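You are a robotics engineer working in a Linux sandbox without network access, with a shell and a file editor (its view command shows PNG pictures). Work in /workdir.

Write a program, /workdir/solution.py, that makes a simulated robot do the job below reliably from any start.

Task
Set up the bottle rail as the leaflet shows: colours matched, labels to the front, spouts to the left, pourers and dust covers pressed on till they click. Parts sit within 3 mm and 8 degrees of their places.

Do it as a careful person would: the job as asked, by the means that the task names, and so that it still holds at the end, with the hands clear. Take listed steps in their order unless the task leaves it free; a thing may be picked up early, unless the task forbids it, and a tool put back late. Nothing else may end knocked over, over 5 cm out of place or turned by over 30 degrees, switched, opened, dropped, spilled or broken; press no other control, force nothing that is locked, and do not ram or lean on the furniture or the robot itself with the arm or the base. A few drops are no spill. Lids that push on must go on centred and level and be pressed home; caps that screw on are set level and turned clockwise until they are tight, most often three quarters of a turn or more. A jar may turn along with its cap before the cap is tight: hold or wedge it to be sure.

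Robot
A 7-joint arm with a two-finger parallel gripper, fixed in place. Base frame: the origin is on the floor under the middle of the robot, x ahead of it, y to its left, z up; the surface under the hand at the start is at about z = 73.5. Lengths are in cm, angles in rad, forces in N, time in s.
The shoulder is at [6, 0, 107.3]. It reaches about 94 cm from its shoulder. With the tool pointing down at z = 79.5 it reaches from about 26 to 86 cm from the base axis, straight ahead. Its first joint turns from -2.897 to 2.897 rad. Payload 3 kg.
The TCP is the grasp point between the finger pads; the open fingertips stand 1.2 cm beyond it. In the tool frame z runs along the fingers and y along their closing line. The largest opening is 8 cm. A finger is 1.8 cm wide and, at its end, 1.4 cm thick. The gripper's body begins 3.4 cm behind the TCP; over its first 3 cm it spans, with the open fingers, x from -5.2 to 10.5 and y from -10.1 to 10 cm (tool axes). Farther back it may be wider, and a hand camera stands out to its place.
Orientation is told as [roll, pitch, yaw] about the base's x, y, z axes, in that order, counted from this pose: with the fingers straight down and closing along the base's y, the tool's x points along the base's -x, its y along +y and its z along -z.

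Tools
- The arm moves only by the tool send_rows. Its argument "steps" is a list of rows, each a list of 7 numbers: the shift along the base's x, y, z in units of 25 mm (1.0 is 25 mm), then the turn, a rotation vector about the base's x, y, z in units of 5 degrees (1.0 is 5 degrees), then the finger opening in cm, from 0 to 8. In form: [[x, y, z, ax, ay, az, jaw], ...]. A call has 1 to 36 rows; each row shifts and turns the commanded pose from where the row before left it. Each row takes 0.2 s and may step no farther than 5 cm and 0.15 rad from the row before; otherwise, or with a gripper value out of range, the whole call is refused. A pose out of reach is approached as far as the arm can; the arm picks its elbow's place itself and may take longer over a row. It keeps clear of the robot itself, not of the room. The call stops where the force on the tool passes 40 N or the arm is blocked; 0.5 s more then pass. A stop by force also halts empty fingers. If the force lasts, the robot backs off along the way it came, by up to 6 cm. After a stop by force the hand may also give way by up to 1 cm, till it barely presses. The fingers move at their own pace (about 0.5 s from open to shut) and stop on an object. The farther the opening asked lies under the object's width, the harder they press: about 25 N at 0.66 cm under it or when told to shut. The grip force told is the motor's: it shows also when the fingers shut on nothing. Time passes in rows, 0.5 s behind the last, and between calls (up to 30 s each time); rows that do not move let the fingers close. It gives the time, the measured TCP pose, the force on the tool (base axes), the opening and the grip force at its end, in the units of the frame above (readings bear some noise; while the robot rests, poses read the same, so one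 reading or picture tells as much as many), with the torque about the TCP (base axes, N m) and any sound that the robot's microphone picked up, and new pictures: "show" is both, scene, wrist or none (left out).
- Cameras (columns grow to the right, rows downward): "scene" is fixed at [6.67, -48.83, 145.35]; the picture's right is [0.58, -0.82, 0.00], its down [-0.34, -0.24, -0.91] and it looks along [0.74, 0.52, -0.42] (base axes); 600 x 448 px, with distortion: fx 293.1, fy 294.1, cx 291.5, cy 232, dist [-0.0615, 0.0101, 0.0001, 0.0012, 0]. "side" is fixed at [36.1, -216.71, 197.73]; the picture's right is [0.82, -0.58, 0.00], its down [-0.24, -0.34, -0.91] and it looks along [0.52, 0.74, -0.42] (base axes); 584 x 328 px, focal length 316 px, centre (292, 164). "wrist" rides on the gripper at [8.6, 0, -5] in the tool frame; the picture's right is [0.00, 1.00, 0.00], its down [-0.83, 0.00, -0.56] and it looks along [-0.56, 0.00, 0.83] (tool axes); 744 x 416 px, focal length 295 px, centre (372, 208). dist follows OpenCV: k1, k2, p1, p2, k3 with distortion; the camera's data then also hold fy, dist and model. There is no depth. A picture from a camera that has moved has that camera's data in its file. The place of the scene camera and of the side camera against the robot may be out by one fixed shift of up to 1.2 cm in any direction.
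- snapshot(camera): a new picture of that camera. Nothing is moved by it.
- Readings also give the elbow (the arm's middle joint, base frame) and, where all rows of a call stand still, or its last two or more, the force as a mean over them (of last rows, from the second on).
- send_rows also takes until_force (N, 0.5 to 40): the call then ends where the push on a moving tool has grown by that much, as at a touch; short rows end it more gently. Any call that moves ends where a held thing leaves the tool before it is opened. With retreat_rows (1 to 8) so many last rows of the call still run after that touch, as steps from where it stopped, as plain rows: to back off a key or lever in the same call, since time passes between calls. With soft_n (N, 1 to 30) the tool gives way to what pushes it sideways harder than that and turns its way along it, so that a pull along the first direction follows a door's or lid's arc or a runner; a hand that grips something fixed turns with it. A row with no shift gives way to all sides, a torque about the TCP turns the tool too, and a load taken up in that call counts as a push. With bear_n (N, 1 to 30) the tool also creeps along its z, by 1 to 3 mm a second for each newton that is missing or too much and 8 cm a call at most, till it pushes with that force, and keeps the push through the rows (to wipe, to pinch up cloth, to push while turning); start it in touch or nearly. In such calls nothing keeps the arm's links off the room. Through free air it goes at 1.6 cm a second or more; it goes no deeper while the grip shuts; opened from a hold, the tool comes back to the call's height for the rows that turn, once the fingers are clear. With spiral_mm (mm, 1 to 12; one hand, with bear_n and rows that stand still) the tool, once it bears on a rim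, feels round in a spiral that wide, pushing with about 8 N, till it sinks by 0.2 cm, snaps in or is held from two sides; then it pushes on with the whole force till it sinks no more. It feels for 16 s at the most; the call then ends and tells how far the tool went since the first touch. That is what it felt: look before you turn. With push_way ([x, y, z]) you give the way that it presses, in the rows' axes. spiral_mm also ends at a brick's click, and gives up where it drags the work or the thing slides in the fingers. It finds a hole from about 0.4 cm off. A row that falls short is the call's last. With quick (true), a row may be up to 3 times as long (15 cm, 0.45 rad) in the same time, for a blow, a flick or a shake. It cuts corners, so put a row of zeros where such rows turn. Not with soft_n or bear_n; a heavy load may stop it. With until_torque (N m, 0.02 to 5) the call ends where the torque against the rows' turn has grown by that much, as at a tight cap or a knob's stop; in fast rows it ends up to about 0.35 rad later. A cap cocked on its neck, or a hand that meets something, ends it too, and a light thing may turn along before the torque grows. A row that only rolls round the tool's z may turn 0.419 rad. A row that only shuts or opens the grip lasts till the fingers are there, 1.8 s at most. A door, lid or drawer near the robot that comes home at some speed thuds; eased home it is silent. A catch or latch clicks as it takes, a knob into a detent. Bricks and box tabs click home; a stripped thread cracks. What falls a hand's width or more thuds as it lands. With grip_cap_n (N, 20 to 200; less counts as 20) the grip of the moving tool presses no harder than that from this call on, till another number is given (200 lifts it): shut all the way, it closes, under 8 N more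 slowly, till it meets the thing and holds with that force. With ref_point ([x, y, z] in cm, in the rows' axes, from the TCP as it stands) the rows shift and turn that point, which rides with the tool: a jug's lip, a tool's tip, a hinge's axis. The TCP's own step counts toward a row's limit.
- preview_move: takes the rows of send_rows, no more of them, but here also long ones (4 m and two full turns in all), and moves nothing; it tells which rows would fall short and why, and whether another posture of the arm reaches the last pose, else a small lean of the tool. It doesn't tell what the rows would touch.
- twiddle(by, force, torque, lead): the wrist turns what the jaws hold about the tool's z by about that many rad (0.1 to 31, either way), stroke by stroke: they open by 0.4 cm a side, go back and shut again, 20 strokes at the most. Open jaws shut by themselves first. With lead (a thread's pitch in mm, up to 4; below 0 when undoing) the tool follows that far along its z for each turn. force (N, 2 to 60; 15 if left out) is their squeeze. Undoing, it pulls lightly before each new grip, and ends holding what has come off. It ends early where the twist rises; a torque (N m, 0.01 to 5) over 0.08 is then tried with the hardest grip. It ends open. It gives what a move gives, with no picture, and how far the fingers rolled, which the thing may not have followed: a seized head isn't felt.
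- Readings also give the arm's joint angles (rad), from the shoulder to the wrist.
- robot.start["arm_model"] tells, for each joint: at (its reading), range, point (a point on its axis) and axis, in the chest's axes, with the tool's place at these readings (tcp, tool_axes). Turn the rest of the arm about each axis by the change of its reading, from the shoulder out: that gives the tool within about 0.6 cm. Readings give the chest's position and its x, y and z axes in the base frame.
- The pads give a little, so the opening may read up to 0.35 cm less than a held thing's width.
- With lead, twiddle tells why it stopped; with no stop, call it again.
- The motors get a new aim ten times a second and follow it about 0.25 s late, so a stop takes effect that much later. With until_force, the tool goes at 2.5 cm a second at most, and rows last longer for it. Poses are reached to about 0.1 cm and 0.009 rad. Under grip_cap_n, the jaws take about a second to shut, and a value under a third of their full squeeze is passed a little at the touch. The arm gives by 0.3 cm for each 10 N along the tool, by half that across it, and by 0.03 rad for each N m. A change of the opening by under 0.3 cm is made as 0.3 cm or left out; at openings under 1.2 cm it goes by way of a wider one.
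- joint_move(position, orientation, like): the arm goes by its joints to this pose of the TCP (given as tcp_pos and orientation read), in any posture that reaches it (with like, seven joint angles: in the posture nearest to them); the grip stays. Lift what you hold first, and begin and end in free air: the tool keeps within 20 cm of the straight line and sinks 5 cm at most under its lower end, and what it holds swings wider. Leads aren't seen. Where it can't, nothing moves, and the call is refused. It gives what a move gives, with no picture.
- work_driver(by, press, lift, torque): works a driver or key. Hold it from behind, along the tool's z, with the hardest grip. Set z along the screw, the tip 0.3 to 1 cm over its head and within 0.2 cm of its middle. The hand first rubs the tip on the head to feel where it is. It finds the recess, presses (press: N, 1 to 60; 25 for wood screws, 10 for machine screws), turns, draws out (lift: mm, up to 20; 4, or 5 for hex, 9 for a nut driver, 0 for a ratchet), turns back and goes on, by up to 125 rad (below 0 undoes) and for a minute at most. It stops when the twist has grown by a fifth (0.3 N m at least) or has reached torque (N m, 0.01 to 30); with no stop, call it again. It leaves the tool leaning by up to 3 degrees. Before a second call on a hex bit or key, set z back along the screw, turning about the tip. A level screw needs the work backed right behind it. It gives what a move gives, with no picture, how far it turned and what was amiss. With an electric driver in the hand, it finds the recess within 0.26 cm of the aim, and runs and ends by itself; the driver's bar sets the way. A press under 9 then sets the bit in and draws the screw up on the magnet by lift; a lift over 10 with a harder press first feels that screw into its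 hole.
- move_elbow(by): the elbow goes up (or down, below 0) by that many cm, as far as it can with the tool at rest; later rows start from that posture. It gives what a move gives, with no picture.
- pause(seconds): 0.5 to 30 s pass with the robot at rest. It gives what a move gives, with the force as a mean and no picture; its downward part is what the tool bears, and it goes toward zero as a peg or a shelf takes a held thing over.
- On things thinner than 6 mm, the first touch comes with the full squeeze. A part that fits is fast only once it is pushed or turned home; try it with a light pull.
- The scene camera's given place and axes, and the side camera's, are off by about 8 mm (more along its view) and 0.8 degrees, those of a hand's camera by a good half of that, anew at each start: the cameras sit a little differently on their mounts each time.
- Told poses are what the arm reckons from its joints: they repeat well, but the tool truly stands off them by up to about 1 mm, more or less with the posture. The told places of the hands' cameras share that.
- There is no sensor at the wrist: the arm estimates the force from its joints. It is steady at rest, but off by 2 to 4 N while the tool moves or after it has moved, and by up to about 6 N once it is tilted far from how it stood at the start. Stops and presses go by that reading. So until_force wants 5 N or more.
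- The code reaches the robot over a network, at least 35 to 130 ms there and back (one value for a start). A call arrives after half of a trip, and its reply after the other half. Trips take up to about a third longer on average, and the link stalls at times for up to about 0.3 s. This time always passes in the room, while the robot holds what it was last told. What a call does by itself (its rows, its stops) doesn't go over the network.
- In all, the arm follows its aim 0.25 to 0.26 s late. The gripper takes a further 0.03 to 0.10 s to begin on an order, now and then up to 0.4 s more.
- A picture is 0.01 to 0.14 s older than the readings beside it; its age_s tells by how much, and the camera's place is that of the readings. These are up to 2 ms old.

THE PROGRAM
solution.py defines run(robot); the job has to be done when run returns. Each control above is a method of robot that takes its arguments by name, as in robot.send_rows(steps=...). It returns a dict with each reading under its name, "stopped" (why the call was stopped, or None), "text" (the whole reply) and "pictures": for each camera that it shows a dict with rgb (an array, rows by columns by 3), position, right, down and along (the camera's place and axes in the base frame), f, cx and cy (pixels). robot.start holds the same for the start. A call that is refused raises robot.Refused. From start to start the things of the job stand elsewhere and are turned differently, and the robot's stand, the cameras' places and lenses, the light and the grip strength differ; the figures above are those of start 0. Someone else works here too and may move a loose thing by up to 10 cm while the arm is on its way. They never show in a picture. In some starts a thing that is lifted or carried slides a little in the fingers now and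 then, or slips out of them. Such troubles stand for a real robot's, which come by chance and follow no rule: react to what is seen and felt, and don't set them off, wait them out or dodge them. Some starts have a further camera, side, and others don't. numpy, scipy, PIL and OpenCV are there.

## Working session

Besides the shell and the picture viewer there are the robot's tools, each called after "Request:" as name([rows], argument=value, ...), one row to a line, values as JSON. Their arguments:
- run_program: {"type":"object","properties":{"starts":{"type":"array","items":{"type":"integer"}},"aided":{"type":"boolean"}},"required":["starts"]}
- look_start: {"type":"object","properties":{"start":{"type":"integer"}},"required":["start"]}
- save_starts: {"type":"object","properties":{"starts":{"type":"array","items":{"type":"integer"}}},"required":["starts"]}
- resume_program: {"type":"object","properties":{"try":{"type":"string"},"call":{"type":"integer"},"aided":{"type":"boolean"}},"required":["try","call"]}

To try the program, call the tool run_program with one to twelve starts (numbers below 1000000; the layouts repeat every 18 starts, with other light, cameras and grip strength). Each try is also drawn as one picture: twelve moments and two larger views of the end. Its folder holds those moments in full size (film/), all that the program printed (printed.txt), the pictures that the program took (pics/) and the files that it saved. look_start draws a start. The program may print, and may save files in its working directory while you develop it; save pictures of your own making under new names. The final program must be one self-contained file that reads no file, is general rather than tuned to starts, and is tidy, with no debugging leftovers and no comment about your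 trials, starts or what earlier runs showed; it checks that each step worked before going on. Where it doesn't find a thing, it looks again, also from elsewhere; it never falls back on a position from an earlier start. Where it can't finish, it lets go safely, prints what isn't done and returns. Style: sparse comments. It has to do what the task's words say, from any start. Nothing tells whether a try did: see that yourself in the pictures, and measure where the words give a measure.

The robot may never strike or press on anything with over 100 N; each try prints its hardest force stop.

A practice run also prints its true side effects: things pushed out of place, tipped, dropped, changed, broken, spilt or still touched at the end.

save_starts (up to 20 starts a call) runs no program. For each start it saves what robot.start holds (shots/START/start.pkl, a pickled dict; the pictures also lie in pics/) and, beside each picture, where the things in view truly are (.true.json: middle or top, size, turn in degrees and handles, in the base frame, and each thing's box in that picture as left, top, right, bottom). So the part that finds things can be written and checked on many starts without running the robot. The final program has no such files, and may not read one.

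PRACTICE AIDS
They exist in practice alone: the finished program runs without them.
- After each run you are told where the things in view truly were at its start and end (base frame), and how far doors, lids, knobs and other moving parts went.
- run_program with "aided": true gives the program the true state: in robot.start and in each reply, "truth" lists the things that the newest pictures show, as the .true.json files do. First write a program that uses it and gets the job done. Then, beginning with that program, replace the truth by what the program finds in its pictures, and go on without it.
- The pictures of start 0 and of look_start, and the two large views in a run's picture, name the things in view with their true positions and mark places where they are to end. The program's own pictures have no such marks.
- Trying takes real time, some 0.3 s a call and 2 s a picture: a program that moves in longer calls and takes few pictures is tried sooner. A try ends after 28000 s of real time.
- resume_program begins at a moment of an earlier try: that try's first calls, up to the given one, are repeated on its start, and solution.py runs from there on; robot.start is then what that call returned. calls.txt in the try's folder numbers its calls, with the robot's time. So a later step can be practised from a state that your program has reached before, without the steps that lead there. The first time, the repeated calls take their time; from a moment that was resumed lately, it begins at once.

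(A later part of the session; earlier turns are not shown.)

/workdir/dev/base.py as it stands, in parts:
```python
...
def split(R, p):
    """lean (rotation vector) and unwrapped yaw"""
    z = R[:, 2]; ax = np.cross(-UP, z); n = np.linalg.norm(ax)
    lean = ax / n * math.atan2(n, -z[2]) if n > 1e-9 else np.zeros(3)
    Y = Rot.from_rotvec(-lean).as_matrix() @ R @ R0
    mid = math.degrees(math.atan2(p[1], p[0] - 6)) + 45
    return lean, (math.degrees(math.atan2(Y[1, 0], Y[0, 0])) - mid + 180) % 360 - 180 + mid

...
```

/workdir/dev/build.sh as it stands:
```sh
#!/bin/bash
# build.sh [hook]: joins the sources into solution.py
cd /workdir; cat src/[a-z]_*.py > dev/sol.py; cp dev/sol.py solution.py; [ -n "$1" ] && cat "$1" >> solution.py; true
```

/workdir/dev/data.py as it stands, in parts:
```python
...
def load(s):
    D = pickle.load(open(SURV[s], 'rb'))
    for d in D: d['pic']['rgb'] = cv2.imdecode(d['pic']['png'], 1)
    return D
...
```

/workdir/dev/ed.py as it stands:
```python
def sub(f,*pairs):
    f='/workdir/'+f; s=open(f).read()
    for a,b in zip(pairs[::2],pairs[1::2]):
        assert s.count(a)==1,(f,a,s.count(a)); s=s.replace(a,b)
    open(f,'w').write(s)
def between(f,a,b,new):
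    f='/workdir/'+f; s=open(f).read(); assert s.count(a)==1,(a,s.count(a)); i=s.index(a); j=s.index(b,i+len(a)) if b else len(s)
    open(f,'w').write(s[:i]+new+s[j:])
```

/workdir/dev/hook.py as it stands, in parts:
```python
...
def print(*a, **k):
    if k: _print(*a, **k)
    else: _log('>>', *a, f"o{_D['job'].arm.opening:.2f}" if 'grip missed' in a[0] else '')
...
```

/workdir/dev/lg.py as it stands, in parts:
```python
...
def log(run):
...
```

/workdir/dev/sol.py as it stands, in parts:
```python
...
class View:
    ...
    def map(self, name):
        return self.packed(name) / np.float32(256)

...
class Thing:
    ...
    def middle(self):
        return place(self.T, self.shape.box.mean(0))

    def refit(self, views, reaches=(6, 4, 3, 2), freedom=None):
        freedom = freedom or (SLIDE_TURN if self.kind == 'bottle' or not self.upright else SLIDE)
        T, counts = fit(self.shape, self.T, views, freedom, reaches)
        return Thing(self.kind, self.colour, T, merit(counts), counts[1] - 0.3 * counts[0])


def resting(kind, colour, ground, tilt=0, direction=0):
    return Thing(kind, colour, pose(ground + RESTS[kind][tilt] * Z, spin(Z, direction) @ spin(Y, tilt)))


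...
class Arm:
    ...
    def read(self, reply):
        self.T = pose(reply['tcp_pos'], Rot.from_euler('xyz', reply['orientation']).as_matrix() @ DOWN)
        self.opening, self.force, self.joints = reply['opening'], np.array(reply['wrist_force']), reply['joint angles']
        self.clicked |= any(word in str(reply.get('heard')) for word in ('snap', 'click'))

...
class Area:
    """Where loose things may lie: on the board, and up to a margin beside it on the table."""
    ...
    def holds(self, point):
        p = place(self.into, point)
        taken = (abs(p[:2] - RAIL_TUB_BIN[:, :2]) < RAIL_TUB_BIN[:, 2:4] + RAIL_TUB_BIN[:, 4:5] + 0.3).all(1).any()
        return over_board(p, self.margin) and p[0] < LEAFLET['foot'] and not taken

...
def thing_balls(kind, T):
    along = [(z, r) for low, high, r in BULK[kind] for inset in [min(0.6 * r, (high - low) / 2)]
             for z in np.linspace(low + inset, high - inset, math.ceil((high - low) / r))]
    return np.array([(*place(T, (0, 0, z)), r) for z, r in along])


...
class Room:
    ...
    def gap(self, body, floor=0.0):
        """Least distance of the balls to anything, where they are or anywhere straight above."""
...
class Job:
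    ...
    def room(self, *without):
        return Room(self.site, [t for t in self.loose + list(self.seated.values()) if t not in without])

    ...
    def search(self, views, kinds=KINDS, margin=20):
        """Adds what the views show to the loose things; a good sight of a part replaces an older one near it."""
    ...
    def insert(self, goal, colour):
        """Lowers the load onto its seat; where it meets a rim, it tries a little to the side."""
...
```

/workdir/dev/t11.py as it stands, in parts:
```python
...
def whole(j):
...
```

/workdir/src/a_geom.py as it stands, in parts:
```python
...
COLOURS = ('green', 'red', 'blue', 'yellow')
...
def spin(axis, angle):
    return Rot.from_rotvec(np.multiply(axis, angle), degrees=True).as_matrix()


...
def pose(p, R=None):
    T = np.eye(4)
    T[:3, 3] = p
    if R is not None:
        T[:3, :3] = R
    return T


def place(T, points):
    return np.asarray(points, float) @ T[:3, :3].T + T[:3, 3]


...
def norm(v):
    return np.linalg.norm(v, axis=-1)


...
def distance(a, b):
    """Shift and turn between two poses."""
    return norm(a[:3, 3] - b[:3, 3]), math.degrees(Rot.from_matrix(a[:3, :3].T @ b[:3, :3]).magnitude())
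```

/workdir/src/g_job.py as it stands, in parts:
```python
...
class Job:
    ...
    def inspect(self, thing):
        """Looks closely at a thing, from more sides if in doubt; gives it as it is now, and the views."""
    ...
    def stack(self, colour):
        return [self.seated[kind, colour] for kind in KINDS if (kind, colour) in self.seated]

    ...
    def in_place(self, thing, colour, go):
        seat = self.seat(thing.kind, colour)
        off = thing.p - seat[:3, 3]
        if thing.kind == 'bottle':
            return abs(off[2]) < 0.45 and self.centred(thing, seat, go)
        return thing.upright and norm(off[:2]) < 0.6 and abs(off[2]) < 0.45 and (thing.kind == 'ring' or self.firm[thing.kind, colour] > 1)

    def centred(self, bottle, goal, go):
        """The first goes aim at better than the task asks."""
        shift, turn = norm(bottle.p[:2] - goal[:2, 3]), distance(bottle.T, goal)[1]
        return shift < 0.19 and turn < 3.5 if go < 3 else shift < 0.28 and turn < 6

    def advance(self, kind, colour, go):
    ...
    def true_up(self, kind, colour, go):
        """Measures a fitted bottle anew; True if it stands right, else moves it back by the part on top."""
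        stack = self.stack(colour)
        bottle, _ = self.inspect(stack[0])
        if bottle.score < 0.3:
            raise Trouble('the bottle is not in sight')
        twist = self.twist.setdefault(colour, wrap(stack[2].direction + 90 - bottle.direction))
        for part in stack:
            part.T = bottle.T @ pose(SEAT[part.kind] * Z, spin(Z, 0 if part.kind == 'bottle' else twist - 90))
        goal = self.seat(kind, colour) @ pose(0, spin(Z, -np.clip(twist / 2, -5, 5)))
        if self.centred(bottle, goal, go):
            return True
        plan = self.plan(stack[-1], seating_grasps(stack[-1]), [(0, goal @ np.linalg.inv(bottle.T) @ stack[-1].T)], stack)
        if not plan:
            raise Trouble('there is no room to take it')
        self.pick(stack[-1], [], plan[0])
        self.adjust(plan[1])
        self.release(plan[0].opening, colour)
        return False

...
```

View /workdir/start0/pics/000_scene.png

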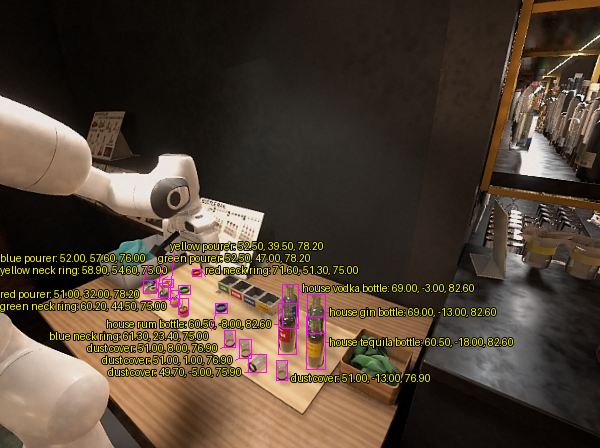

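```bash
cd /workdir/dev; cat > acc.py <<'E'
import pickle, glob, sys, numpy as np, re
np.set_printoptions(precision=2, suppress=True, linewidth=200)
rows=[]
for r in sorted(sum((glob.glob(f'../runs/{p}*') for p in sys.argv[1:]), [])):
    try: L = pickle.load(open(r+'/log.pkl','rb'))
    except Exception: continue
    s = int(r.split('start')[1]) % 18
    sh = np.array([5*(s in (1,6,8)), 5*(s==2)-5*(s in (1,11))-10*(s in (5,17))])
    last = {}
    for v in L['views']:
        for t in v['truth']:
            last[t['name']+str(t.get('id',''))] = t
    out=[]
    for i,(b,c) in enumerate((('gin','green'),('rum','red'),('vodka','blue'),('tequila','yellow'))):
        nom = np.array([71.8, 29.5-7*i])+sh
        g = lambda n: [t for k,t in last.items() if n in k][0]
        B,R,P = g(b), g(c+' neck'), g(c+' pourer')
        d = [np.array(t['centre'][:2])-nom for t in (B,R,P)]
        rows.append([*d[0],*d[1],*d[2],B['yaw']+90,P['yaw']+90])
        out.append(f"{np.hypot(*d[0]):.2f}/{np.hypot(*d[1]):.2f} {B['yaw']+90:+.0f}/{P['yaw']+90:+.0f}")
    print(r.split('/')[-1], ' | '.join(out))
rows=np.array(rows); ok=np.hypot(rows[:,0],rows[:,1])<1
rows=rows[ok]
print('mean',rows.mean(0)); print('std',rows.std(0))
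for n,k in (('bottle',0),('ring',2),('pourer',4)):
    d=np.hypot(rows[:,k],rows[:,k+1]); print(n,np.percentile(d,[50,90,97,100]))
d=np.hypot(rows[:,2]-rows[:,0],rows[:,3]-rows[:,1]); print('ring-bottle',np.percentile(d,[50,90,97,100]))
print(L['views'][-1]['truth'][0])
E
python acc.py 020 021 022 023
```

```text
020_start13 0.00/0.14 +0/+2 | 0.14/0.10 +0/+2 | 0.20/0.10 +0/+2 | 0.10/0.10 +1/+1
020_start14 0.14/0.00 +0/+1 | 0.14/0.10 +0/+3 | 0.14/0.22 -1/+1 | 0.00/0.10 -1/-1
020_start4 0.14/0.22 +0/-1 | 0.22/0.22 +2/+1 | 0.10/0.10 +0/-1 | 0.20/0.14 -1/+0
020_start5 0.10/0.10 +0/-2 | 0.14/0.10 -1/-1 | 0.10/0.10 -1/-1 | 0.10/0.10 +1/+1
021_start110 0.20/0.20 +1/+0 | 0.10/0.00 +1/+1 | 0.14/0.10 +0/-1 | 0.14/0.28 +0/-2
021_start111 0.20/0.10 +0/+1 | 0.10/0.20 +0/+2 | 0.00/0.20 +3/+4 | 0.10/0.10 +3/+4
021_start114 0.14/0.14 +0/+1 | 0.10/0.10 +0/+3 | 0.20/0.22 +0/+0 | 0.10/0.14 +3/+2
021_start115 0.10/0.00 +0/+2 | 0.10/0.14 +2/+3 | 0.14/0.22 +0/+3 | 0.10/0.20 +2/+3
021_start116 0.14/0.22 +0/+0 | 0.00/0.10 +1/+3 | 0.14/0.32 +0/+1 | 0.14/0.22 -1/+0
021_start117 0.14/0.00 +0/+0 | 0.00/0.00 +0/+1 | 0.14/0.14 +0/+1 | 0.10/0.22 +2/+2
021_start118 0.10/0.10 +0/+1 | 0.10/0.00 +0/+1 | 0.00/0.20 -1/-2 | 0.14/0.14 +2/+0
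021_start119 0.10/0.14 +0/+0 | 0.14/0.14 -1/+1 | 0.10/0.10 -1/-1 | 0.10/0.14 +1/+1
021_start120 0.10/0.10 -1/+0 | 0.14/0.22 +1/+3 | 0.20/0.10 -1/-1 | 0.10/0.20 -1/+0
021_start123 0.10/0.14 +0/+0 | 0.10/0.10 +0/-1 | 0.20/0.14 +1/-2 | 0.10/0.20 -1/-1
021_start125 0.00/0.00 +0/+0 | 0.14/0.10 +0/-2 | 0.10/0.00 +0/-3 | 0.22/0.22 +0/-2
022_start108 0.10/0.14 +0/+1 | 0.00/0.00 +2/+3 | 0.10/0.00 +0/+3 | 0.20/0.22 -2/-1
022_start110 43.42/12.94 -30/+40 | 0.14/31.72 +2/-60 | 0.10/21.76 +1/+20 | 0.14/56.59 +0/+75
022_start127 0.14/0.10 +0/+1 | 0.00/0.00 +0/-1 | 0.10/0.14 +0/+0 | 0.00/0.14 +0/-1
022_start129 0.10/0.20 -1/-1 | 0.14/0.00 +0/-2 | 0.00/0.14 +0/+2 | 0.00/0.00 +1/+1
022_start132 0.14/0.10 +0/+1 | 0.10/0.10 +0/+2 | 0.10/0.10 +0/+1 | 0.00/0.10 +0/+1
022_start134 0.14/0.14 +0/+1 | 0.14/0.14 +1/+1 | 0.10/0.10 +1/+0 | 0.14/0.14 +2/+1
022_start136 0.10/0.10 +3/+4 | 0.14/0.10 +1/+5 | 0.10/0.10 -1/+1 | 0.10/0.22 +1/+2
022_start138 0.14/0.10 -1/+0 | 0.14/0.00 +0/+1 | 0.14/0.10 +0/+0 | 0.00/0.00 +0/+2
022_start141 0.10/0.10 +1/+0 | 0.22/0.10 +0/-1 | 0.14/0.22 +0/+0 | 0.22/0.22 +1/-1
022_start142 0.10/0.10 +1/+5 | 0.10/0.00 +0/+4 | 0.10/0.00 +0/+2 | 0.14/0.14 +0/+0
023_start110 0.10/0.20 +1/+0 | 0.20/0.30 +1/-1 | 0.10/0.22 +0/+0 | 0.10/0.32 +0/-2
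023_start146 0.14/0.10 -1/+2 | 0.14/0.14 -1/+4 | 0.00/0.14 +0/+4 | 0.20/0.20 +0/+2
023_start149 0.10/0.20 +1/+0 | 0.22/0.22 +1/+1 | 0.10/0.14 +2/+2 | 0.20/0.10 +1/-2
023_start152 0.20/0.22 -1/+1 | 0.00/0.10 +0/+2 | 0.20/0.14 +0/+1 | 0.14/0.14 -4/-3
023_start153 0.10/0.14 +1/+0 | 0.14/0.14 +0/-1 | 0.10/0.00 +0/+4 | 0.20/0.32 +0/+232
023_start157 0.00/0.14 -2/+0 | 0.10/0.14 +0/+1 | 0.00/0.14 +0/+1 | 0.00/0.14 +1/+2
023_start158 0.14/0.22 +0/-1 | 0.20/0.22 +1/+1 | 0.14/0.14 +3/+1 | 0.22/0.28 +0/+0
023_start160 0.20/0.10 +1/+1 | 0.00/0.10 +1/+4 | 0.00/0.10 +2/+2 | 0.14/0.10 -1/+0
023_start161 0.10/0.14 -1/+1 | 0.10/0.14 +1/+4 | 0.00/0.00 +0/+2 | 0.22/0.22 +1/+3
023_start166 0.00/0.10 +0/+1 | 0.20/0.22 -1/+1 | 0.20/0.30 +2/+1 | 0.00/0.10 -1/+0
mean [ 0.01  0.02 -0.17  0.78 -0.42  0.59  0.25  2.71]
std [ 0.1   0.08  2.27  5.28  2.88  4.26  1.06 21.27]
bottle [0.1  0.2  0.22 0.22]
ring [ 0.14  0.22  0.32 56.59]
pourer [ 0.1   0.2   0.22 43.51]
ring-bottle [ 0.1   0.14  0.22 56.55]
{'name': 'house gin bottle', 'centre': [71.8, 29.5, 83.2], 'size': [5.4, 5.4, 16.5], 'yaw': -90.0, 'tilt': 0, 'foot_top_z': [74.9, 91.4]}
```

```bash
cd /workdir/dev; cat > acc2.py <<'E'
import pickle, glob, sys, numpy as np, re
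np.set_printoptions(precision=3, suppress=True, linewidth=200)
E=[];S=[];RB=[];AD=[]
for r in sorted(sum((glob.glob(f'../runs/{p}*') for p in sys.argv[1:]), [])):
    txt=open(r+'/log.txt').read().split('\n')
    if not any('rail is set up' in l for l in txt): continue
    L = pickle.load(open(r+'/log.pkl','rb'))
    s = int(r.split('start')[1]) % 18
    sh = np.array([5*(s in (1,6,8)), 5*(s==2)-5*(s in (1,11))-10*(s in (5,17))])
    site=L['site']; 
    last = {}
    for v in L['views']:
        for t in v['truth']: last[t['name']] = t
    cols=('green','red','blue','yellow')
    for i,(b,c) in enumerate(zip(('gin','rum','vodka','tequila'),cols)):
        nom = np.array([71.8, 29.5-7*i])+sh
        seat=(site@[0,(1.5-i)*7,0,1])[:2]
        S.append([i,*(seat-nom)])
        g = lambda n: np.array([t for k,t in last.items() if n in k][0]['centre'][:2])
        RB.append([i,*(g(c+' neck')-g(b))])
        ins=[(k,l) for k,l in enumerate(txt) if f'inspect {c} bottle' in l and abs(float(re.search(r'bottle \[\s*(\S+)',l).group(1))-nom[0])<1 and 'err' in l]
        k,l=ins[-1]
        e=np.array(re.search(r'err \[([^\]]*)\]',l).group(1).split(),float)
        E.append([i,*e[:2],*(e[:2]-(seat-nom))])
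        for (k0,l0),(k1,l1) in zip(ins,ins[1:]):
            if 'plan' in txt[k0+1] and k1-k0<5:
                p=lambda l: np.array(re.search(r'bottle \[([^\]]*)\]',l).group(1).split(),float)[:2]
                if np.linalg.norm(p(l0)-seat)<1:
                    held=float(re.search(r'picked (\S+)',txt[k0+2]).group(1)) if 'picked' in txt[k0+2] else 0
                    AD.append([held,*(p(l0)-seat),*(p(l1)-seat)])
E,S,RB,AD=map(np.array,(E,S,RB,AD))
for i in range(4):
    print(i,'seat err',S[S[:,0]==i,1:].mean(0),S[S[:,0]==i,1:].std(0),'bottle err',E[E[:,0]==i,1:3].mean(0),'rel',E[E[:,0]==i,3:].mean(0),E[E[:,0]==i,3:].std(0),'ring-bottle',RB[RB[:,0]==i,1:].mean(0),RB[RB[:,0]==i,1:].std(0))
for lo,hi,n in ((0.4,1,'spout'),(2.3,2.8,'neck'),(2.8,3.3,'cover')):
    a=AD[(AD[:,0]>lo)&(AD[:,0]<hi)]
    print(n,len(a),'before',a[:,1:3].mean(0),a[:,1:3].std(0),'after',a[:,3:].mean(0),a[:,3:].std(0),np.percentile(np.hypot(a[:,3],a[:,4]),[50,80,95,100]))
E
python acc2.py 020 021 022 023
```

```text
0 seat err [-0.022  0.001] [0.063 0.073] bottle err [-0.006  0.02 ] rel [0.016 0.019] [0.047 0.044] ring-bottle [ 0.015 -0.006] [0.061 0.065]
1 seat err [-0.021  0.001] [0.061 0.073] bottle err [-0.022  0.022] rel [-0.001  0.022] [0.045 0.051] ring-bottle [-0.027  0.018] [0.062 0.063]
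2 seat err [-0.021  0.001] [0.059 0.073] bottle err [-0.007  0.018] rel [0.013 0.017] [0.031 0.068] ring-bottle [-0.006  0.039] [0.065 0.085]
3 seat err [-0.02   0.001] [0.059 0.073] bottle err [-0.025  0.009] rel [-0.005  0.008] [0.043 0.036] ring-bottle [0.009 0.039] [0.075 0.065]
spout 13 before [ 0.093 -0.023] [0.136 0.081] after [ 0.016 -0.016] [0.061 0.057] [0.083 0.114 0.131 0.145]
neck 6 before [0.069 0.145] [0.101 0.042] after [0.07  0.005] [0.06  0.067] [0.096 0.14  0.165 0.174]
cover 24 before [-0.033  0.082] [0.158 0.125] after [0.025 0.043] [0.057 0.076] [0.086 0.131 0.19  0.198]
```

```bash
cd /workdir/runs; for r in 0{1[0-9],2[0-9]}_*; do [ -f $r/log.txt ] && grep -H "slipped\|has been moved" $r/log.txt | sed 's/.log.txt//' | cut -c1-110; done; echo; grep -h -B3 -A6 "bottle: it slipped" 02*/log.txt | cut -c1-230 | head -60
```

```text
015_start9:[201 v55] >> red ring: it has been moved
020_start13:[133 v39] >> blue bottle: it slipped out of the fingers
020_start5:[205 v55] >> red ring: it has been moved
021_start120:[298 v73] >> red pourer: it slipped out of the fingers
022_start127:[635 v137] >> blue cover: it slipped out of the fingers
022_start138:[133 v39] >> green bottle: it slipped out of the fingers
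022_start138:[265 v67] >> red ring: it slipped out of the fingers
022_start142:[355 v81] >> yellow pourer: it slipped out of the fingers
023_start110:[183 v50] >> green ring: it has been moved 
023_start149:[53 v21] >> yellow bottle: it slipped out of the fingers 
023_start149:[605 v132] >> red cover: it slipped out of the fingers 
023_start152:[81 v27] >> yellow bottle: it slipped out of the fingers 
023_start152:[359 v85] >> yellow pourer: it slipped out of the fingers 
023_start152:[509 v115] >> blue pourer: it has been moved 
023_start152:[684 v153] >> green pourer: it slipped out of the fingers 
023_start152:[821 v180] >> green cover: it slipped out of the fingers 
023_start158:[605 v135] >> green cover: it slipped out of the fingers 
023_start161:[55 v21] >> red bottle: it slipped out of the fingers 
023_start161:[320 v79] >> red pourer: it slipped out of the fingers 
023_start161:[347 v86] >> red pourer: it slipped out of the fingers 

[121 v38]   plan [69.06 -3.1  88.95] yaw 55 pitch -0 open 5.5 -> [71.88 15.39 89.45] yaw 30 pitch -0
[132 v39]   picked 2.7 held [-0.07 -0.04 14.65]
[133 v39]    ! send_rows stopped in row 4: the held thing left the tool; the commanded pose is now the measured one [] None [68.97, -3.12, 99.14] F [-0.9, -0.1, -0.3] o 0.0
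[133 v39] >> blue bottle: it slipped out of the fingers
[143 v43] search gr(63,59|0.96) gp(53,47|0.79) rp(51,32|0.68) br(74,55|0.97) bp(53,54|0.71) yr(59,44|0.77) yp(53,39|0.61) rr(62,19|0.94) bb(69,-3|0.81) Nc(51,1|0.69) Nc(51,-6|0.65) Nc(51,-13|0.64) Nc(51,8|0.64)
[147 v45] inspect blue bottle [69.28 -3.02 74.35] -152 m0.83 err [ 0.08 -0.12 -0.  ] tilt 0 dyaw -0
[148 v45]   plan [69.28 -3.02 88.95] yaw 58 pitch -0 open 5.5 -> [71.88 15.39 89.45] yaw 30 pitch -0
[159 v46]   picked 2.7 held [ 0.03 -0.07 14.57]
[161 v47]   load err [ 0.03 -0.16 -0.04] tilt 0 dyaw 0 | moved [ 0.   -0.02 -0.01] [ 0.2  0.1 -0.8] m0.74
[165 v47]   insert  89.47*(-1,-0,-1)
--
[121 v38]   plan [ 68.9  -12.99  88.93] yaw 42 pitch -0 open 5.5 -> [71.67 29.47 89.43] yaw 30 pitch -0
[132 v39]   picked 2.69 held [ 0.08  0.12 14.61]
[133 v39]    ! send_rows stopped in row 4: the held thing left the tool; the commanded pose is now the measured one [] None [68.88, -13.0, 97.97] F [0.7, 0.7, -0.6] o 0.0 
[133 v39] >> green bottle: it slipped out of the fingers
[143 v43] search gr(60,58|0.97) gp(52,47|0.74) rr(69,54|0.97) rp(51,32|0.70) br(61,24|0.89) bp(52,54|0.70) yr(47,60|0.92) yp(52,39|0.58) Nc(50,-16L90|0.60) gb(69,-13|0.72) Nc(51,1|0.57) Nc(51,8|0.57) Nc(51,-6|0.56)
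[147 v45] inspect green bottle [ 68.73 -13.01  74.33] -166 m0.82 err [-0.07 -0.01 -0.02] tilt 0 dyaw -0
[148 v45]   plan [ 68.73 -13.01  88.93] yaw 44 pitch -0 open 5.5 -> [71.67 29.47 89.43] yaw 30 pitch -0
[159 v46]   picked 2.69 held [-0.04  0.02 14.64]
[161 v47]   load err [-0.12 -0.07 -0.06] tilt 0 dyaw 1 | moved [-0.   -0.02  0.02] [ 0.4 -0.1 -0.2] m0.72
[164 v47]   insert  89.54*(-1,2,-4)
--
[41 v20]   plan [ 60.46 -28.03  89.1 ] yaw -8 pitch -0 open 5.5 -> [71.8  -1.58 89.6 ] yaw -0 pitch -0
[52 v21]   picked 2.7 held [-0.01  0.06 14.65]
[53 v21]    ! send_rows stopped in row 4: the held thing left the tool; the commanded pose is now the measured one [] None [60.38, -28.02, 98.41] F [-0.5, -0.2, 0.2] o 0.0 
[53 v21] >> yellow bottle: it slipped out of the fingers 
[63 v25] search rb(60,-18|0.60) gr(62,27|0.88) gp(53,37|0.71) rr(69,45|0.97) rp(51,22|0.65) br(69,28|0.88) bp(53,44|0.68) yr(59,36|0.79) yp(53,29|0.70) Nc(51,-2|0.57) Nc(49,-5L90|0.56) gb(69,-23|0.71) bb(69,-13|0.50) yb(60,-28|0.7
[67 v27] inspect yellow bottle [ 60.32 -27.82  74.5 ] 172 m0.87 err [-0.08 -0.02  0.15] tilt 0 dyaw -0
[68 v27]   plan [ 60.32 -27.82  89.1 ] yaw -8 pitch -0 open 5.5 -> [71.8  -1.58 89.6 ] yaw -0 pitch -0
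[77 v28]   picked 2.7 held [ 0.01 -0.02 14.58]
[79 v29]   load err [-0.01 -0.09  0.12] tilt 0 dyaw -0 | moved [0.01 0.03 0.02] [-0.3 -0.2 -0.4] m0.79
[83 v29]   insert  89.65*(-0,1,-1)
--
[69 v26]   plan [ 65.48 -17.88  89.12] yaw -8 pitch -0 open 5.5 -> [76.73  8.57 89.62] yaw -0 pitch -0
[80 v27]   picked 2.7 held [ 0.03  0.07 14.59]
[81 v27]    ! send_rows stopped in row 5: the held thing left the tool; the commanded pose is now the measured one [] None [65.47, -17.89, 101.42] F [0.7, 0.6, 2.8] o 0.0 
[81 v27] >> yellow bottle: it slipped out of the fingers 
[91 v31] search gr(69,58|0.97) gp(60,53L90|0.87) rr(74,46|0.95) rp(56,32|0.67) br(76,37|0.90) bp(57,61L90|0.77) yr(67,35|0.83) yp(57,40|0.63) Nc(56,8|0.67) gb(74,-13|0.80) bb(74,-3|0.63) yb(66,-18|0.85) Nc(56,1|0.69) Nc(56,-13|0.5
[95 v33] inspect yellow bottle [ 65.55 -17.93  74.52] 173 m0.86 err [0.05 0.17 0.17] tilt 0 dyaw 1
[96 v33]   plan [ 65.55 -17.93  89.12] yaw -7 pitch -0 open 5.5 -> [76.73  8.57 89.62] yaw -0 pitch -0
[107 v34]   picked 2.7 held [-0.17 -0.04 14.56]
[109 v35]   load err [0.01 0.04 0.15] tilt 0 dyaw 0 | moved [-0.03  0.01 -0.02] [ 0. -0. -0.] m0.83
[113 v35]   insert  89.64*(-0,1,1)
--
[43 v20]   plan [ 60.42 -16.25  89.05] yaw 119 pitch -0 open 5.5 -> [71.78 12.47 89.55] yaw -40 pitch -0
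[54 v21]   picked 2.69 held [ 0.03 -0.07 14.59]
[55 v21]    ! send_rows stopped in row 4: the held thing left the tool; the commanded pose is now the measured one [] None [60.41, -16.28, 97.44] F [-1.0, -1.3, -0.5] o 0.0 
[55 v21] >> red bottle: it slipped out of the fingers 
[66 v25] search gr(60,49|0.96) gp(54,34L90|0.79) rr(71,34|0.91) rp(51,22|0.72) br(72,45|0.96) bp(53,45|0.72) yr(61,38|0.81) yp(53,30|0.71) gb(69,-23|0.79) rb(60,-16|0.71) bb(69,-13|0.65) yb(60,-28|0.68) Nc(51,-2|0.54) Nc(51,-23|0.
[72 v27] inspect red bottle [ 60.27 -16.18  74.45] -20 m0.69 err [-0.03  0.02  0.1 ] tilt 0 dyaw -1
[73 v27]   plan [ 60.27 -16.18  89.05] yaw 120 pitch -0 open 5.5 -> [71.78 12.47 89.55] yaw -40 pitch -0
[84 v28]   picked 2.69 held [ 0.03  0.1  14.68]
[86 v29]   load err [-0.03 -0.02 -0.05] tilt 0 dyaw -1 | moved [ 0.08 -0.01  0.06] [-0.1  0.1  0.2] m0.74
[90 v29]   insert  89.68*(0,2,-2)
```

```bash
cd /workdir/dev; cat lg.py | head -40; cat t12.py | head -40; cat par.sh; nproc; free -g
```

```text
import sys; sys.path.insert(0,'/workdir/dev')
import glob, pickle, numpy as np, cv2
from data import sheet, overlay
import sol
from sol import *
np.set_printoptions(precision=2,suppress=True,linewidth=200)
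def log(run):
    L=pickle.load(open(glob.glob(f'/workdir/runs/{run}/log.pkl')[0],'rb')); V=[]
    if 'png' not in L['views'][0]:
        f=open(f'/workdir/runs/{run}/png.pkl','rb')
        for d in L['views']: d['png']=pickle.load(f)
    for d in L['views']:
        t=d['told']; v=View(dict(rgb=cv2.imdecode(d['png'],1),f=d['f'],cx=d['centre'][0]+.5,cy=d['centre'][1]+.5,right=t[:3,0],down=t[:3,1],along=t[:3,2],position=t[:3,3]),d['hand'],d['opening']).adjust(L['mount'],L['gains'])
        v.truth,v.load,v.call=d['truth'],d['load'],d['call']; V.append(v)
    return L,V
if __name__=='__main__':
    L,V=log(sys.argv[1]); idx=[int(a)-1 for a in sys.argv[2].split(',')]
    sheet('/workdir/v/a.png',[V[i].rgb for i in idx],int(sys.argv[3]) if len(sys.argv)>3 else 2,float(sys.argv[4]) if len(sys.argv)>4 else 0.75)
"""replays a survey from a log; memory and time"""
import sys,resource,time,types,pickle; sys.path.insert(0,'/workdir/dev')
import numpy as np, cv2
from sol import *
np.set_printoptions(precision=2,suppress=True,linewidth=200)
rss=lambda: resource.getrusage(resource.RUSAGE_SELF).ru_maxrss//1024
def replay(run):
    L=pickle.load(open(f'/workdir/runs/{run}/log.pkl','rb')); D=L['views'][:18]; L['views']=None; it=iter(D)
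    def look():
        d=next(it); t=d['told']
        return View(dict(rgb=cv2.imdecode(d['png'],1),f=d['f'],cx=d['centre'][0]+.5,cy=d['centre'][1]+.5,right=t[:3,0],down=t[:3,1],along=t[:3,2],position=t[:3,3]),d['hand'],d['opening'])
    j=Job.__new__(Job); j.arm=types.SimpleNamespace(move=lambda T:None,look=look); j.loose=[]; j.seated={}; j.look_from=lambda T:look()
    t0=time.process_time(); r0=rss(); j.survey()
    print(run,'rss',r0,rss(),f'{time.process_time()-t0:.0f}s',j.site[:3,3]-L['site'][:3,3],' '.join(f"{str(t.colour)[0]}{t.kind[0]}{t.score:.2f}" for t in j.loose))
if __name__=='__main__':
    for r in sys.argv[1:]: replay(r)
#!/bin/bash
export OMP_NUM_THREADS=1 OPENBLAS_NUM_THREADS=1
python3 "$@" 0 > /tmp/o0.txt 2>&1 & python3 "$@" 1 > /tmp/o1.txt 2>&1; wait; cat /tmp/o0.txt /tmp/o1.txt
2
               total        used        free      shared  buff/cache   available
Mem:               3           0           2           0           1           3
Swap:              0           0           0
```

```bash
cd /workdir/dev; cat > t13.py <<'E'
from lg import *
import re,os
rows=[]
runs=sorted(os.path.basename(r) for r in glob.glob('/workdir/runs/02[123]*'))[int(sys.argv[1])::2]
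for run in runs:
    txt=open(f'/workdir/runs/{run}/log.txt').read().split('\n')
    if not any('rail is set up' in l for l in txt): continue
    L,V=log(run); s=int(run.split('start')[1])%18
    sh=np.array([5*(s in (1,6,8)), 5*(s==2)-5*(s in (1,11))-10*(s in (5,17))])
    for i,c in enumerate(COLOURS):
        nom=np.array([71.8,29.5-7*i])+sh; seat=place(L['site'],(0,(1.5-i)*7,0))[:2]
        l=[l for l in txt if f'inspect {c} bottle' in l][-1]
        v=int(re.search(r' v(\d+)\]',l).group(1)); p=np.array(re.search(r'bottle \[([^\]]*)\]',l).group(1).split(),float)
        views=V[v-2:v]
        ring=Thing('ring',c,pose(p+13.4*Z)).refit(views,(5,3,2),(0.3,0.3,0.3,0,0,0))
        tr=[t for w in views for t in w.truth if c+' neck' in t['name']]
        if not tr: continue
        t=np.array(tr[0]['centre'][:2])-nom
        rows.append([*t,*(ring.p[:2]-seat),*(p[:2]-seat),ring.score,ring.p[2]-p[2]-13.4])
        for w in views: w.maps={}
np.save(f'/tmp/r{sys.argv[1]}.npy',rows)
E
./par.sh t13.py; python - <<'E'
import numpy as np
np.set_printoptions(precision=3,suppress=True,linewidth=200)
r=np.r_[np.load('/tmp/r0.npy'),np.load('/tmp/r1.npy')]
print(len(r),'ring err',(r[:,2:4]-r[:,:2]).mean(0),(r[:,2:4]-r[:,:2]).std(0),'by bottle',(r[:,4:6]-r[:,:2]).mean(0),(r[:,4:6]-r[:,:2]).std(0))
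print(np.percentile(r[:,6],[0,5,50,100]),r[:,7].mean(),r[:,7].std())
d=np.hypot(r[:,0],r[:,1]); print(r[d>0.25])
print(np.percentile(np.hypot(r[:,2],r[:,3]),[50,70,80,90,100]),np.percentile(np.hypot(r[:,4],r[:,5]),[50,70,80,90,100]))
E
```

```text
116 ring err [0.002 0.008] [0.043 0.043] by bottle [ 0.011 -0.006] [0.065 0.076]
[0.587 0.648 0.706 0.849] -0.06606316823766564 0.022169208853014856
[[ 0.     0.3    0.029  0.274 -0.003  0.164  0.706 -0.07 ]
 [ 0.1    0.3    0.034  0.256  0.01   0.124  0.725 -0.06 ]
 [ 0.2    0.2    0.16   0.147  0.158  0.074  0.77  -0.083]
 [ 0.2    0.2    0.136  0.183  0.033  0.117  0.749 -0.07 ]
 [-0.1    0.3   -0.104  0.317 -0.083  0.153  0.734 -0.086]
 [ 0.3    0.     0.279  0.031  0.164 -0.011  0.687 -0.064]]
[0.131 0.156 0.186 0.227 0.333] [0.109 0.134 0.156 0.173 0.194]
```

```bash
cd /workdir/dev; python - <<'E'
from ed import *
sub('src/g_job.py',
"""            return abs(off[2]) < 0.45 and self.centred(thing, seat, go)
""","""            return abs(off[2]) < 0.45 and self.centred([thing], seat, go)
""",
"""    def centred(self, bottle, goal, go):
        \"\"\"The first goes aim at better than the task asks.\"\"\"
        shift, turn = norm(bottle.p[:2] - goal[:2, 3]), distance(bottle.T, goal)[1]
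        return shift < 0.19 and turn < 3.5 if go < 3 else shift < 0.28 and turn < 6
""","""    def centred(self, stack, goal, go):
        \"\"\"The first goes aim at better than the task asks.\"\"\"
        shift, turn = max(norm(part.p[:2] - goal[:2, 3]) for part in stack), distance(stack[0].T, goal)[1]
        return shift < 0.2 and turn < 3.5 if go < 3 else shift < 0.28 and turn < 6
""",
"""        bottle, _ = self.inspect(stack[0])
""","""        bottle, views = self.inspect(stack[0])
""",
"""        goal = self.seat(kind, colour) @ pose(0, spin(Z, -np.clip(twist / 2, -5, 5)))
        if self.centred(bottle, goal, go):
            return True
""","""        ring = stack[1].refit(views, (5, 3, 2), (0.3, 0.3, 0.3, 0, 0, 0))  # it has some play on the neck
        if ring.score > 0.4:
            stack[1].T = ring.T
        goal = self.seat(kind, colour) @ pose(0, spin(Z, -np.clip(twist / 2, -5, 5)))
        if self.centred(stack, goal, go):
            return True
        goal[:2, 3] -= (stack[1].p - bottle.p)[:2] / 2
""")
E
cat t11.py; python - <<'E'
import pickle
L=pickle.load(open('/workdir/dev/lay.pkl','rb'))
print(type(L), len(L)); k=list(L)[0] if isinstance(L,dict) else 0; print(L[k])
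E
```

```text
"""plans for every layout, from the truth in logs"""
import sys; sys.path.insert(0,'/workdir/dev')
from t9 import *
import os,pickle,glob
if not os.path.exists('lay.pkl'):
    out={}
    for f in sorted(glob.glob('/workdir/runs/0[12]*_start*/log.pkl')):
        s=int(f.split('start')[1].split('/')[0])%18; L=pickle.load(open(f,'rb'))
        if len(L['views'])<60 or L['site'] is None: continue
        T={}
        for d in L['views'][:18]:
            for t in d['truth']: T[t['name'],round(t['centre'][1]/3) if 'cover' in t['name'] else 0]=t
        out[s]=L['site'],list(T.values())
    pickle.dump(out,open('lay.pkl','wb')); print(sorted(out))
LAY=pickle.load(open('lay.pkl','rb'))
def job_for(s):
    j=Job.__new__(Job); j.arm=types.SimpleNamespace(can_reach=lambda *a:True); j.order=COLOURS; j.seated={}; j.bad_holds=[]
    j.site=LAY[s][0]; j.loose=[x for x in map(thing,LAY[s][1]) if x]; return j
def whole(j):
    o=''
    for kind in KINDS:
        for c in sorted(COLOURS,key=lambda c:j.rank(kind,c)):
            known=[t for t in j.loose if t.kind==kind and t.colour in(c,None)]
            if not known or len(j.stack(c))<KINDS.index(kind): continue
            t=min(known,key=lambda t:norm(t.p-j.seat(kind,c)[:3,3])+50*(not t.upright))
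            r=place_it(j,t,c); o+=r if kind!='cover' or 'by' in r or 'NO' in r else ''
    return o
if __name__=='__main__' and len(sys.argv)>1:
  for s in sorted(LAY)[int(sys.argv[1])::2]:
    j=job_for(s); print(s,len(j.loose),whole(j),flush=True)
<class 'dict'> 18
(array([[ 9.99999993e-01,  1.22033136e-04,  0.00000000e+00,
         7.18121080e+01],
       [-1.22033136e-04,  9.99999993e-01,  0.00000000e+00,
         1.89703291e+01],
       [ 0.00000000e+00,  0.00000000e+00,  1.00000000e+00,
         7.43659114e+01],
       [ 0.00000000e+00,  0.00000000e+00,  0.00000000e+00,
         1.00000000e+00]]), [{'name': 'house gin bottle', 'centre': [69.0, -13.0, 82.6], 'size': [5.4, 5.4, 16.5], 'yaw': -78.0, 'tilt': 0, 'foot_top_z': [74.4, 90.9]}, {'name': 'green neck ring', 'centre': [58.7, 57.0, 75.0], 'size': [4.2, 4.2, 1.2], 'yaw': 8.0, 'tilt': 0, 'foot_top_z': [74.4, 75.6]}, {'name': 'house rum bottle', 'centre': [60.5, -8.0, 82.6], 'size': [5.4, 5.4, 16.5], 'yaw': -110.0, 'tilt': 0, 'foot_top_z': [74.4, 90.9]}, {'name': 'red neck ring', 'centre': [75.1, 42.8, 75.0], 'size': [4.2, 4.2, 1.2], 'yaw': -109.0, 'tilt': 0, 'foot_top_z': [74.4, 75.6]}, {'name': 'house vodka bottle', 'centre': [69.0, -3.0, 82.6], 'size': [5.4, 5.4, 16.5], 'yaw': -65.0, 'tilt': 0, 'foot_top_z': [74.4, 90.9]}, {'name': 'blue neck ring', 'centre': [73.8, 48.9, 75.0], 'size': [4.2, 4.2, 1.2], 'yaw': -88.0, 'tilt': 0, 'foot_top_z': [74.4, 75.6]}, {'name': 'house tequila bottle', 'centre': [60.5, -18.0, 82.6], 'size': [5.4, 5.4, 16.5], 'yaw': -98.0, 'tilt': 0, 'foot_top_z': [74.4, 90.9]}, {'name': 'yellow neck ring', 'centre': [66.4, 58.9, 75.0], 'size': [4.2, 4.2, 1.2], 'yaw': 81.0, 'tilt': 0, 'foot_top_z': [74.4, 75.6]}, {'name': 'green pourer', 'centre': [52.5, 47.0, 78.2], 'size': [3.2, 3.2, 7.2],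 'yaw': -50.0, 'tilt': 0, 'foot_top_z': [74.6, 81.8]}, {'name': 'dust cover', 'centre': [51.0, 8.0, 76.9], 'size': [3.1, 3.0, 5.1], 'yaw': -90.0, 'tilt': 0, 'foot_top_z': [74.4, 79.5]}, {'name': 'red pourer', 'centre': [51.0, 32.0, 78.2], 'size': [3.2, 3.2, 7.2], 'yaw': -150.0, 'tilt': 0, 'foot_top_z': [74.6, 81.8]}, {'name': 'dust cover', 'centre': [51.0, 1.0, 76.9], 'size': [3.1, 3.0, 5.1], 'yaw': -90.0, 'tilt': 0, 'foot_top_z': [74.4, 79.5]}, {'name': 'blue pourer', 'centre': [52.5, 54.5, 78.2], 'size': [3.2, 3.2, 7.2], 'yaw': -70.0, 'tilt': 0, 'foot_top_z': [74.6, 81.8]}, {'name': 'dust cover', 'centre': [51.0, -6.0, 76.9], 'size': [3.1, 3.0, 5.1], 'yaw': -90.0, 'tilt': 0, 'foot_top_z': [74.4, 79.5]}, {'name': 'yellow pourer', 'centre': [52.5, 39.5, 78.2], 'size': [3.2, 3.2, 7.2], 'yaw': -15.0, 'tilt': 0, 'foot_top_z': [74.6, 81.8]}, {'name': 'dust cover', 'centre': [51.0, -13.0, 76.9], 'size': [3.1, 3.0, 5.1], 'yaw': -90.0, 'tilt': 0, 'foot_top_z': [74.4, 79.5]}])
```

```bash
cd /workdir/dev; cat t9.py; python - <<'E'
import pickle, numpy as np
L=pickle.load(open('/workdir/dev/lay.pkl','rb'))
for s in sorted(L):
    site,T=L[s]; sh=np.round(site[:2,3]-[71.8,19])
    o=[]
    for t in sorted(T,key=lambda t:t['name'].split()[-1]+t['name']):
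        n=t['name'].split(); c=np.array(t['centre'][:2])-sh
        if n[-1]=='bottle': o.append(f"B{c[0]:.0f},{c[1]:.0f}/{t['yaw']:.0f}") if 0 else None
        elif n[-1]=='cover':
            if t['tilt']: o.append(f"C{c[0]:.0f},{c[1]:.0f}L{t['tilt']}/{t['yaw']:.0f}")
        elif n[-1]=='pourer':
            if t['tilt']: o.append(f"P{n[0][0]}{c[0]:.0f},{c[1]:.0f}L{t['tilt']}/{t['yaw']:.0f}")
        else: o.append(f"{n[0][0]}{c[0]:.0f},{c[1]:.0f}"+(f"L{t['tilt']}" if t['tilt'] else ''))
    print(s,sh,' '.join(o))
E
```

```text
"""plans for every layout, from the truth"""
import sys,time,types; sys.path.insert(0,'/workdir/dev')
from data import *; from sol import *
np.set_printoptions(precision=1,suppress=True,linewidth=200)
K=dict(gin='green',rum='red',vodka='blue',tequila='yellow')
def thing(t):
    n=t['name']; p=np.array([*t['centre'][:2],74.4]); c=next((c for c in COLOURS if c in n),None)
    if 'bottle' in n and n.split()[1] in K: return resting('bottle',K[n.split()[1]],p,0,t['yaw']-90)
    if 'neck ring' in n: return resting('ring',c,p)
    k='pourer' if 'pourer' in n else 'cover' if 'cover' in n else None
    if not k: return
    if t['tilt']<20: return resting(k,c,p,0,t['yaw']+180)
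    d=t['yaw']+(90 if k=='pourer' else -90); return resting(k,c,p-(1.5 if k=='pourer' else 2.55)*spin(Z,d)[:,0],90,d)
def hd(T): lean,yaw=lean_and_yaw(T); return f'y{yaw:.0f}p{math.degrees(math.asin(-T[2,0])):.0f}'
def job_for(s):
    D,V=views(s); j=Job.__new__(Job); j.arm=types.SimpleNamespace(can_reach=lambda *a:True); j.order=COLOURS; j.seated={}; j.bad_holds=[]
    j.site=pose(np.array([71.8,19,74.4])+D[1]['sh']); j.loose=[x for x in map(thing,truths(D)) if x]; return j
def place_it(j,t,c,always=False):
    o=''
    for go in range(3):
        t0=time.time(); direct=j.plan(t,seating_grasps(t),j.seat_goals(t,c),j.stack(c)); plan=direct or j.plan(t,shifting_grasps(t),j.resting_goals(t))
        if not plan: return o+f' NO PLAN {c} {t.kind} {t.p}'
        g,goal=plan; H=goal@np.linalg.inv(t.T)@g.hand; gap=j.room(t).gap(robot_balls(g.hand,g.opening)); gap2=j.room(t,*j.stack(c)).gap(robot_balls(H,g.opening))
        if not direct or min(gap,gap2)<.7 or not t.upright or always: o+=f" {c[0]}{t.kind[0]}{'' if t.upright else 'L'}[{hd(g.hand)} w{g.width} g{gap:.1f}>{hd(H)} g{gap2:.1f}{'' if direct else f' by {norm(goal[:2,3]-t.p[:2]):.0f}'}]"
        j.loose.remove(t); t=Thing(t.kind,t.colour,goal)
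        if direct: j.seated[t.kind,c]=t; return o
        j.loose.append(t)
    return o+' LOOP'
if __name__=='__main__':
  for s in [10,11,13,14,16,17][int(sys.argv[1])::2]:
    j=job_for(s); o=f'{s}: {len(j.loose)}'; t0=time.time()
    for kind in KINDS:
        for c in sorted(COLOURS,key=lambda c:j.rank(kind,c)):
            known=[t for t in j.loose if t.kind==kind and t.colour in(c,None)]
            if not known or len(j.stack(c))<KINDS.index(kind): continue
            o+=place_it(j,min(known,key=lambda t:norm(t.p-j.seat(kind,c)[:3,3])+50*(not t.upright)),c)
    print(o,f'{time.time()-t0:.0f}s',flush=True)
0 [0. 0.] C50,-5L90/87 Pb52,58L90/-164 b61,23 g60,44 r72,51 y59,55
1 [ 5. -5.] C51,2L90/46 b62,25 g62,56 r75,45 y61,38
2 [-0.  5.] b74,37 g68,42 r71,54 y45,58
3 [-0. -0.] Pb56,60L90/64 b71,41 g59,43 r71,57 y46,58
4 [0. 0.] C50,-13L90/127 Pb53,59L90/45 b68,40 g63,52 r70,53 y60,33
5 [  0. -10.] C49,2L90/1 C51,-8L90/0 C51,-15L90/-128 b69,38 g62,37 r69,55 y59,46
6 [ 5. -0.] Pb52,59L90/146 b62,27 g64,59 r72,48 y60,52
7 [ 0. -0.] b74,49 g59,57 r75,43 y66,59
8 [5. 0.] s68,-34 b62,19 b91,59 Pb54,60L90/-35 Pg54,52L90/-141 s72,19 b71,37 g64,58 r69,46 y62,35
9 [-0. -0.] Pb54,58L90/30 Py56,35L90/-57 b73,42 g66,60 r70,50 y63,52
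10 [-0.  0.] C53,10L90/73 Pb51,60L90/-47 b72,42 g59,39 r73,48 y63,59
11 [ 0. -5.] C51,7L90/-152 b61,22 g62,34 r74,56 y64,60
12 [-0. -0.] C49,-13L90/-160 b61,24 g60,58 r69,54 y47,60
13 [ 0. -0.] b74,56 g63,59 r62,19 y59,44
14 [-0. -0.] C53,-5L90/165 Pg59,43L90/-35 b74,42 g59,33 r69,55 y61,48
15 [-0. -0.] C49,10L90/-53 C49,-6L90/-17 C50,-12L90/-51 Pb52,58L90/155 b71,39 g60,50 r73,46 y66,57
16 [-0. -0.] C52,6L90/-68 C50,-4L90/-70 Pb53,58L90/-64 b71,38 g58,36 r76,54 y46,58
17 [ -0. -10.] C53,2L90/-54 Pg56,45L90/-44 b72,55 g60,59 r71,44 y61,48
```

```bash
cd /workdir/dev; ./build.sh; cat > t14.py <<'E'
"""plans for made-up layouts"""
import sys; sys.path.insert(0,'/workdir/dev')
from t11 import *
def make(seed):
    g=np.random.default_rng(seed)
    sh=np.array([g.choice([0,0,0,5]),g.choice([0,0,0,5,-5,-10]),0.])
    j=Job.__new__(Job); j.arm=types.SimpleNamespace(can_reach=lambda *a:True); j.order=COLOURS; j.seated={}; j.bad_holds=[]
    j.site=pose(np.array([71.8,19,74.4])+sh); j.loose=[]; area=Area(j.site,0)
    P=lambda x,y:np.array([x,y,74.4])+sh
    def free(t,gap=0.3): return area.holds(t.p) and j.room().gap(thing_balls(t.kind,t.T)+[0,0,0,0],-9)>gap
    for c,(x,y) in zip(COLOURS,((69,-13),(60.5,-8),(69,-3),(60.5,-18))): j.loose.append(resting('bottle',c,P(x,y),0,180+g.uniform(-25,25)))
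    for c,(x,y),pl in zip(COLOURS,((52.5,47),(51,32),(52.5,54.5),(52.5,39.5)),(.17,.03,.5,.07)):
        t=resting('pourer',c,P(x,y),0,g.uniform(0,360))
        if g.random()<pl:
            for _ in range(200):
                u=resting('pourer',c,P(x+g.uniform(-7,7),y+g.uniform(-7,7)),90,g.uniform(0,360))
                if free(u): t=u;break
        j.loose.append(t)
    for y in (8,1,-6,-13):
        t=resting('cover',None,P(51,y))
        if g.random()<.22:
            for _ in range(200):
                d=g.uniform(0,360); u=resting('cover',None,P(51+g.uniform(-2,2),y+g.uniform(-2,2))-2.55*spin(Z,d)[:,0],90,d)
                if free(u): t=u;break
        j.loose.append(t)
    for c in COLOURS:
        while 1:
            u=resting('ring',c,P(g.uniform(44,76.5),g.uniform(18,60)))
            x,y=(u.p-sh)[:2]
            if (x>58 or y>56) and area.holds(u.p) and all(norm(u.p[:2]-t.middle[:2])>5 for t in j.loose) and j.room().gap(np.array([[*u.p,2.1]]),-9)>0.6: break
        j.loose.append(u)
    moved=''
    if g.random()<.5:
        i=g.integers(len(j.loose)); t=j.loose.pop(i)
        for _ in range(200):
            T=t.T.copy(); T[:3,3]+=g.uniform(4,10)*spin(Z,g.uniform(0,360))[:,0]; u=Thing(t.kind,t.colour,T)
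            if free(u,1.0): t=u;moved=f'moved {t.colour} {t.kind}';break
        j.loose.append(t)
    return j,sh,moved
if __name__=='__main__':
  import re
  for seed in range(int(sys.argv[1]),int(sys.argv[2]))[int(sys.argv[3])::2]:
    j,sh,moved=make(seed); o=whole(j)
    bad=re.findall(r'NO PLAN \w+ \w+ \[[^\]]*\]|LOOP',o)
    print(seed,sh[:2],moved,'shifts',o.count(' by '),bad or '',flush=True)
E
sed -i 's/^if __name__==.__main__. and len(sys.argv)>1:/if __name__=="__main__" and len(sys.argv)>1:/' t11.py; time timeout 560 ./par.sh t14.py 0 60 | grep -v "shifts [0-9]* $" ; cat /tmp/o0.txt /tmp/o1.txt | wc -l
```

```text
0 [5. 5.]  shifts 0 ['NO PLAN blue ring [81.4 64.2 75. ]']
6 [0. 5.] moved blue ring shifts 0 ['NO PLAN blue ring [70.8 65.5 75. ]']
16 [0. 5.]  shifts 0 ['NO PLAN blue ring [75.7 59.4 75. ]']
18 [5. 0.] moved yellow ring shifts 2 ['NO PLAN red ring [79.6 57.5 75. ]']
22 [5. 0.]  shifts 0 ['NO PLAN yellow ring [72.5 59.5 75. ]']
32 [5. 0.]  shifts 1 ['NO PLAN blue ring [81.1 36.1 75. ]']
52 [5. 5.] moved red pourer shifts 0 ['NO PLAN red ring [58.1 64.9 75. ]', 'NO PLAN yellow ring [80.3 43.3 75. ]']
54 [0. 0.] moved red pourer shifts 1 ['NO PLAN green ring [74.9 58.  75. ]']
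7 [5. 5.]  shifts 0 ['NO PLAN yellow ring [79.7 61.  75. ]']
29 [5. 0.]  shifts 1 ['NO PLAN yellow ring [79.7 54.7 75. ]']
39 [5. 5.]  shifts 0 ['NO PLAN blue ring [80.5 42.5 75. ]']
49 [0. 0.] moved green bottle shifts 0 ['NO PLAN blue ring [56.3 59.8 75. ]']
59 [5. 5.] moved yellow ring shifts 1 ['NO PLAN yellow ring [70.  63.4 75. ]']
60
real	5m47.561s
user	11m19.654s
sys	0m0.224s
```

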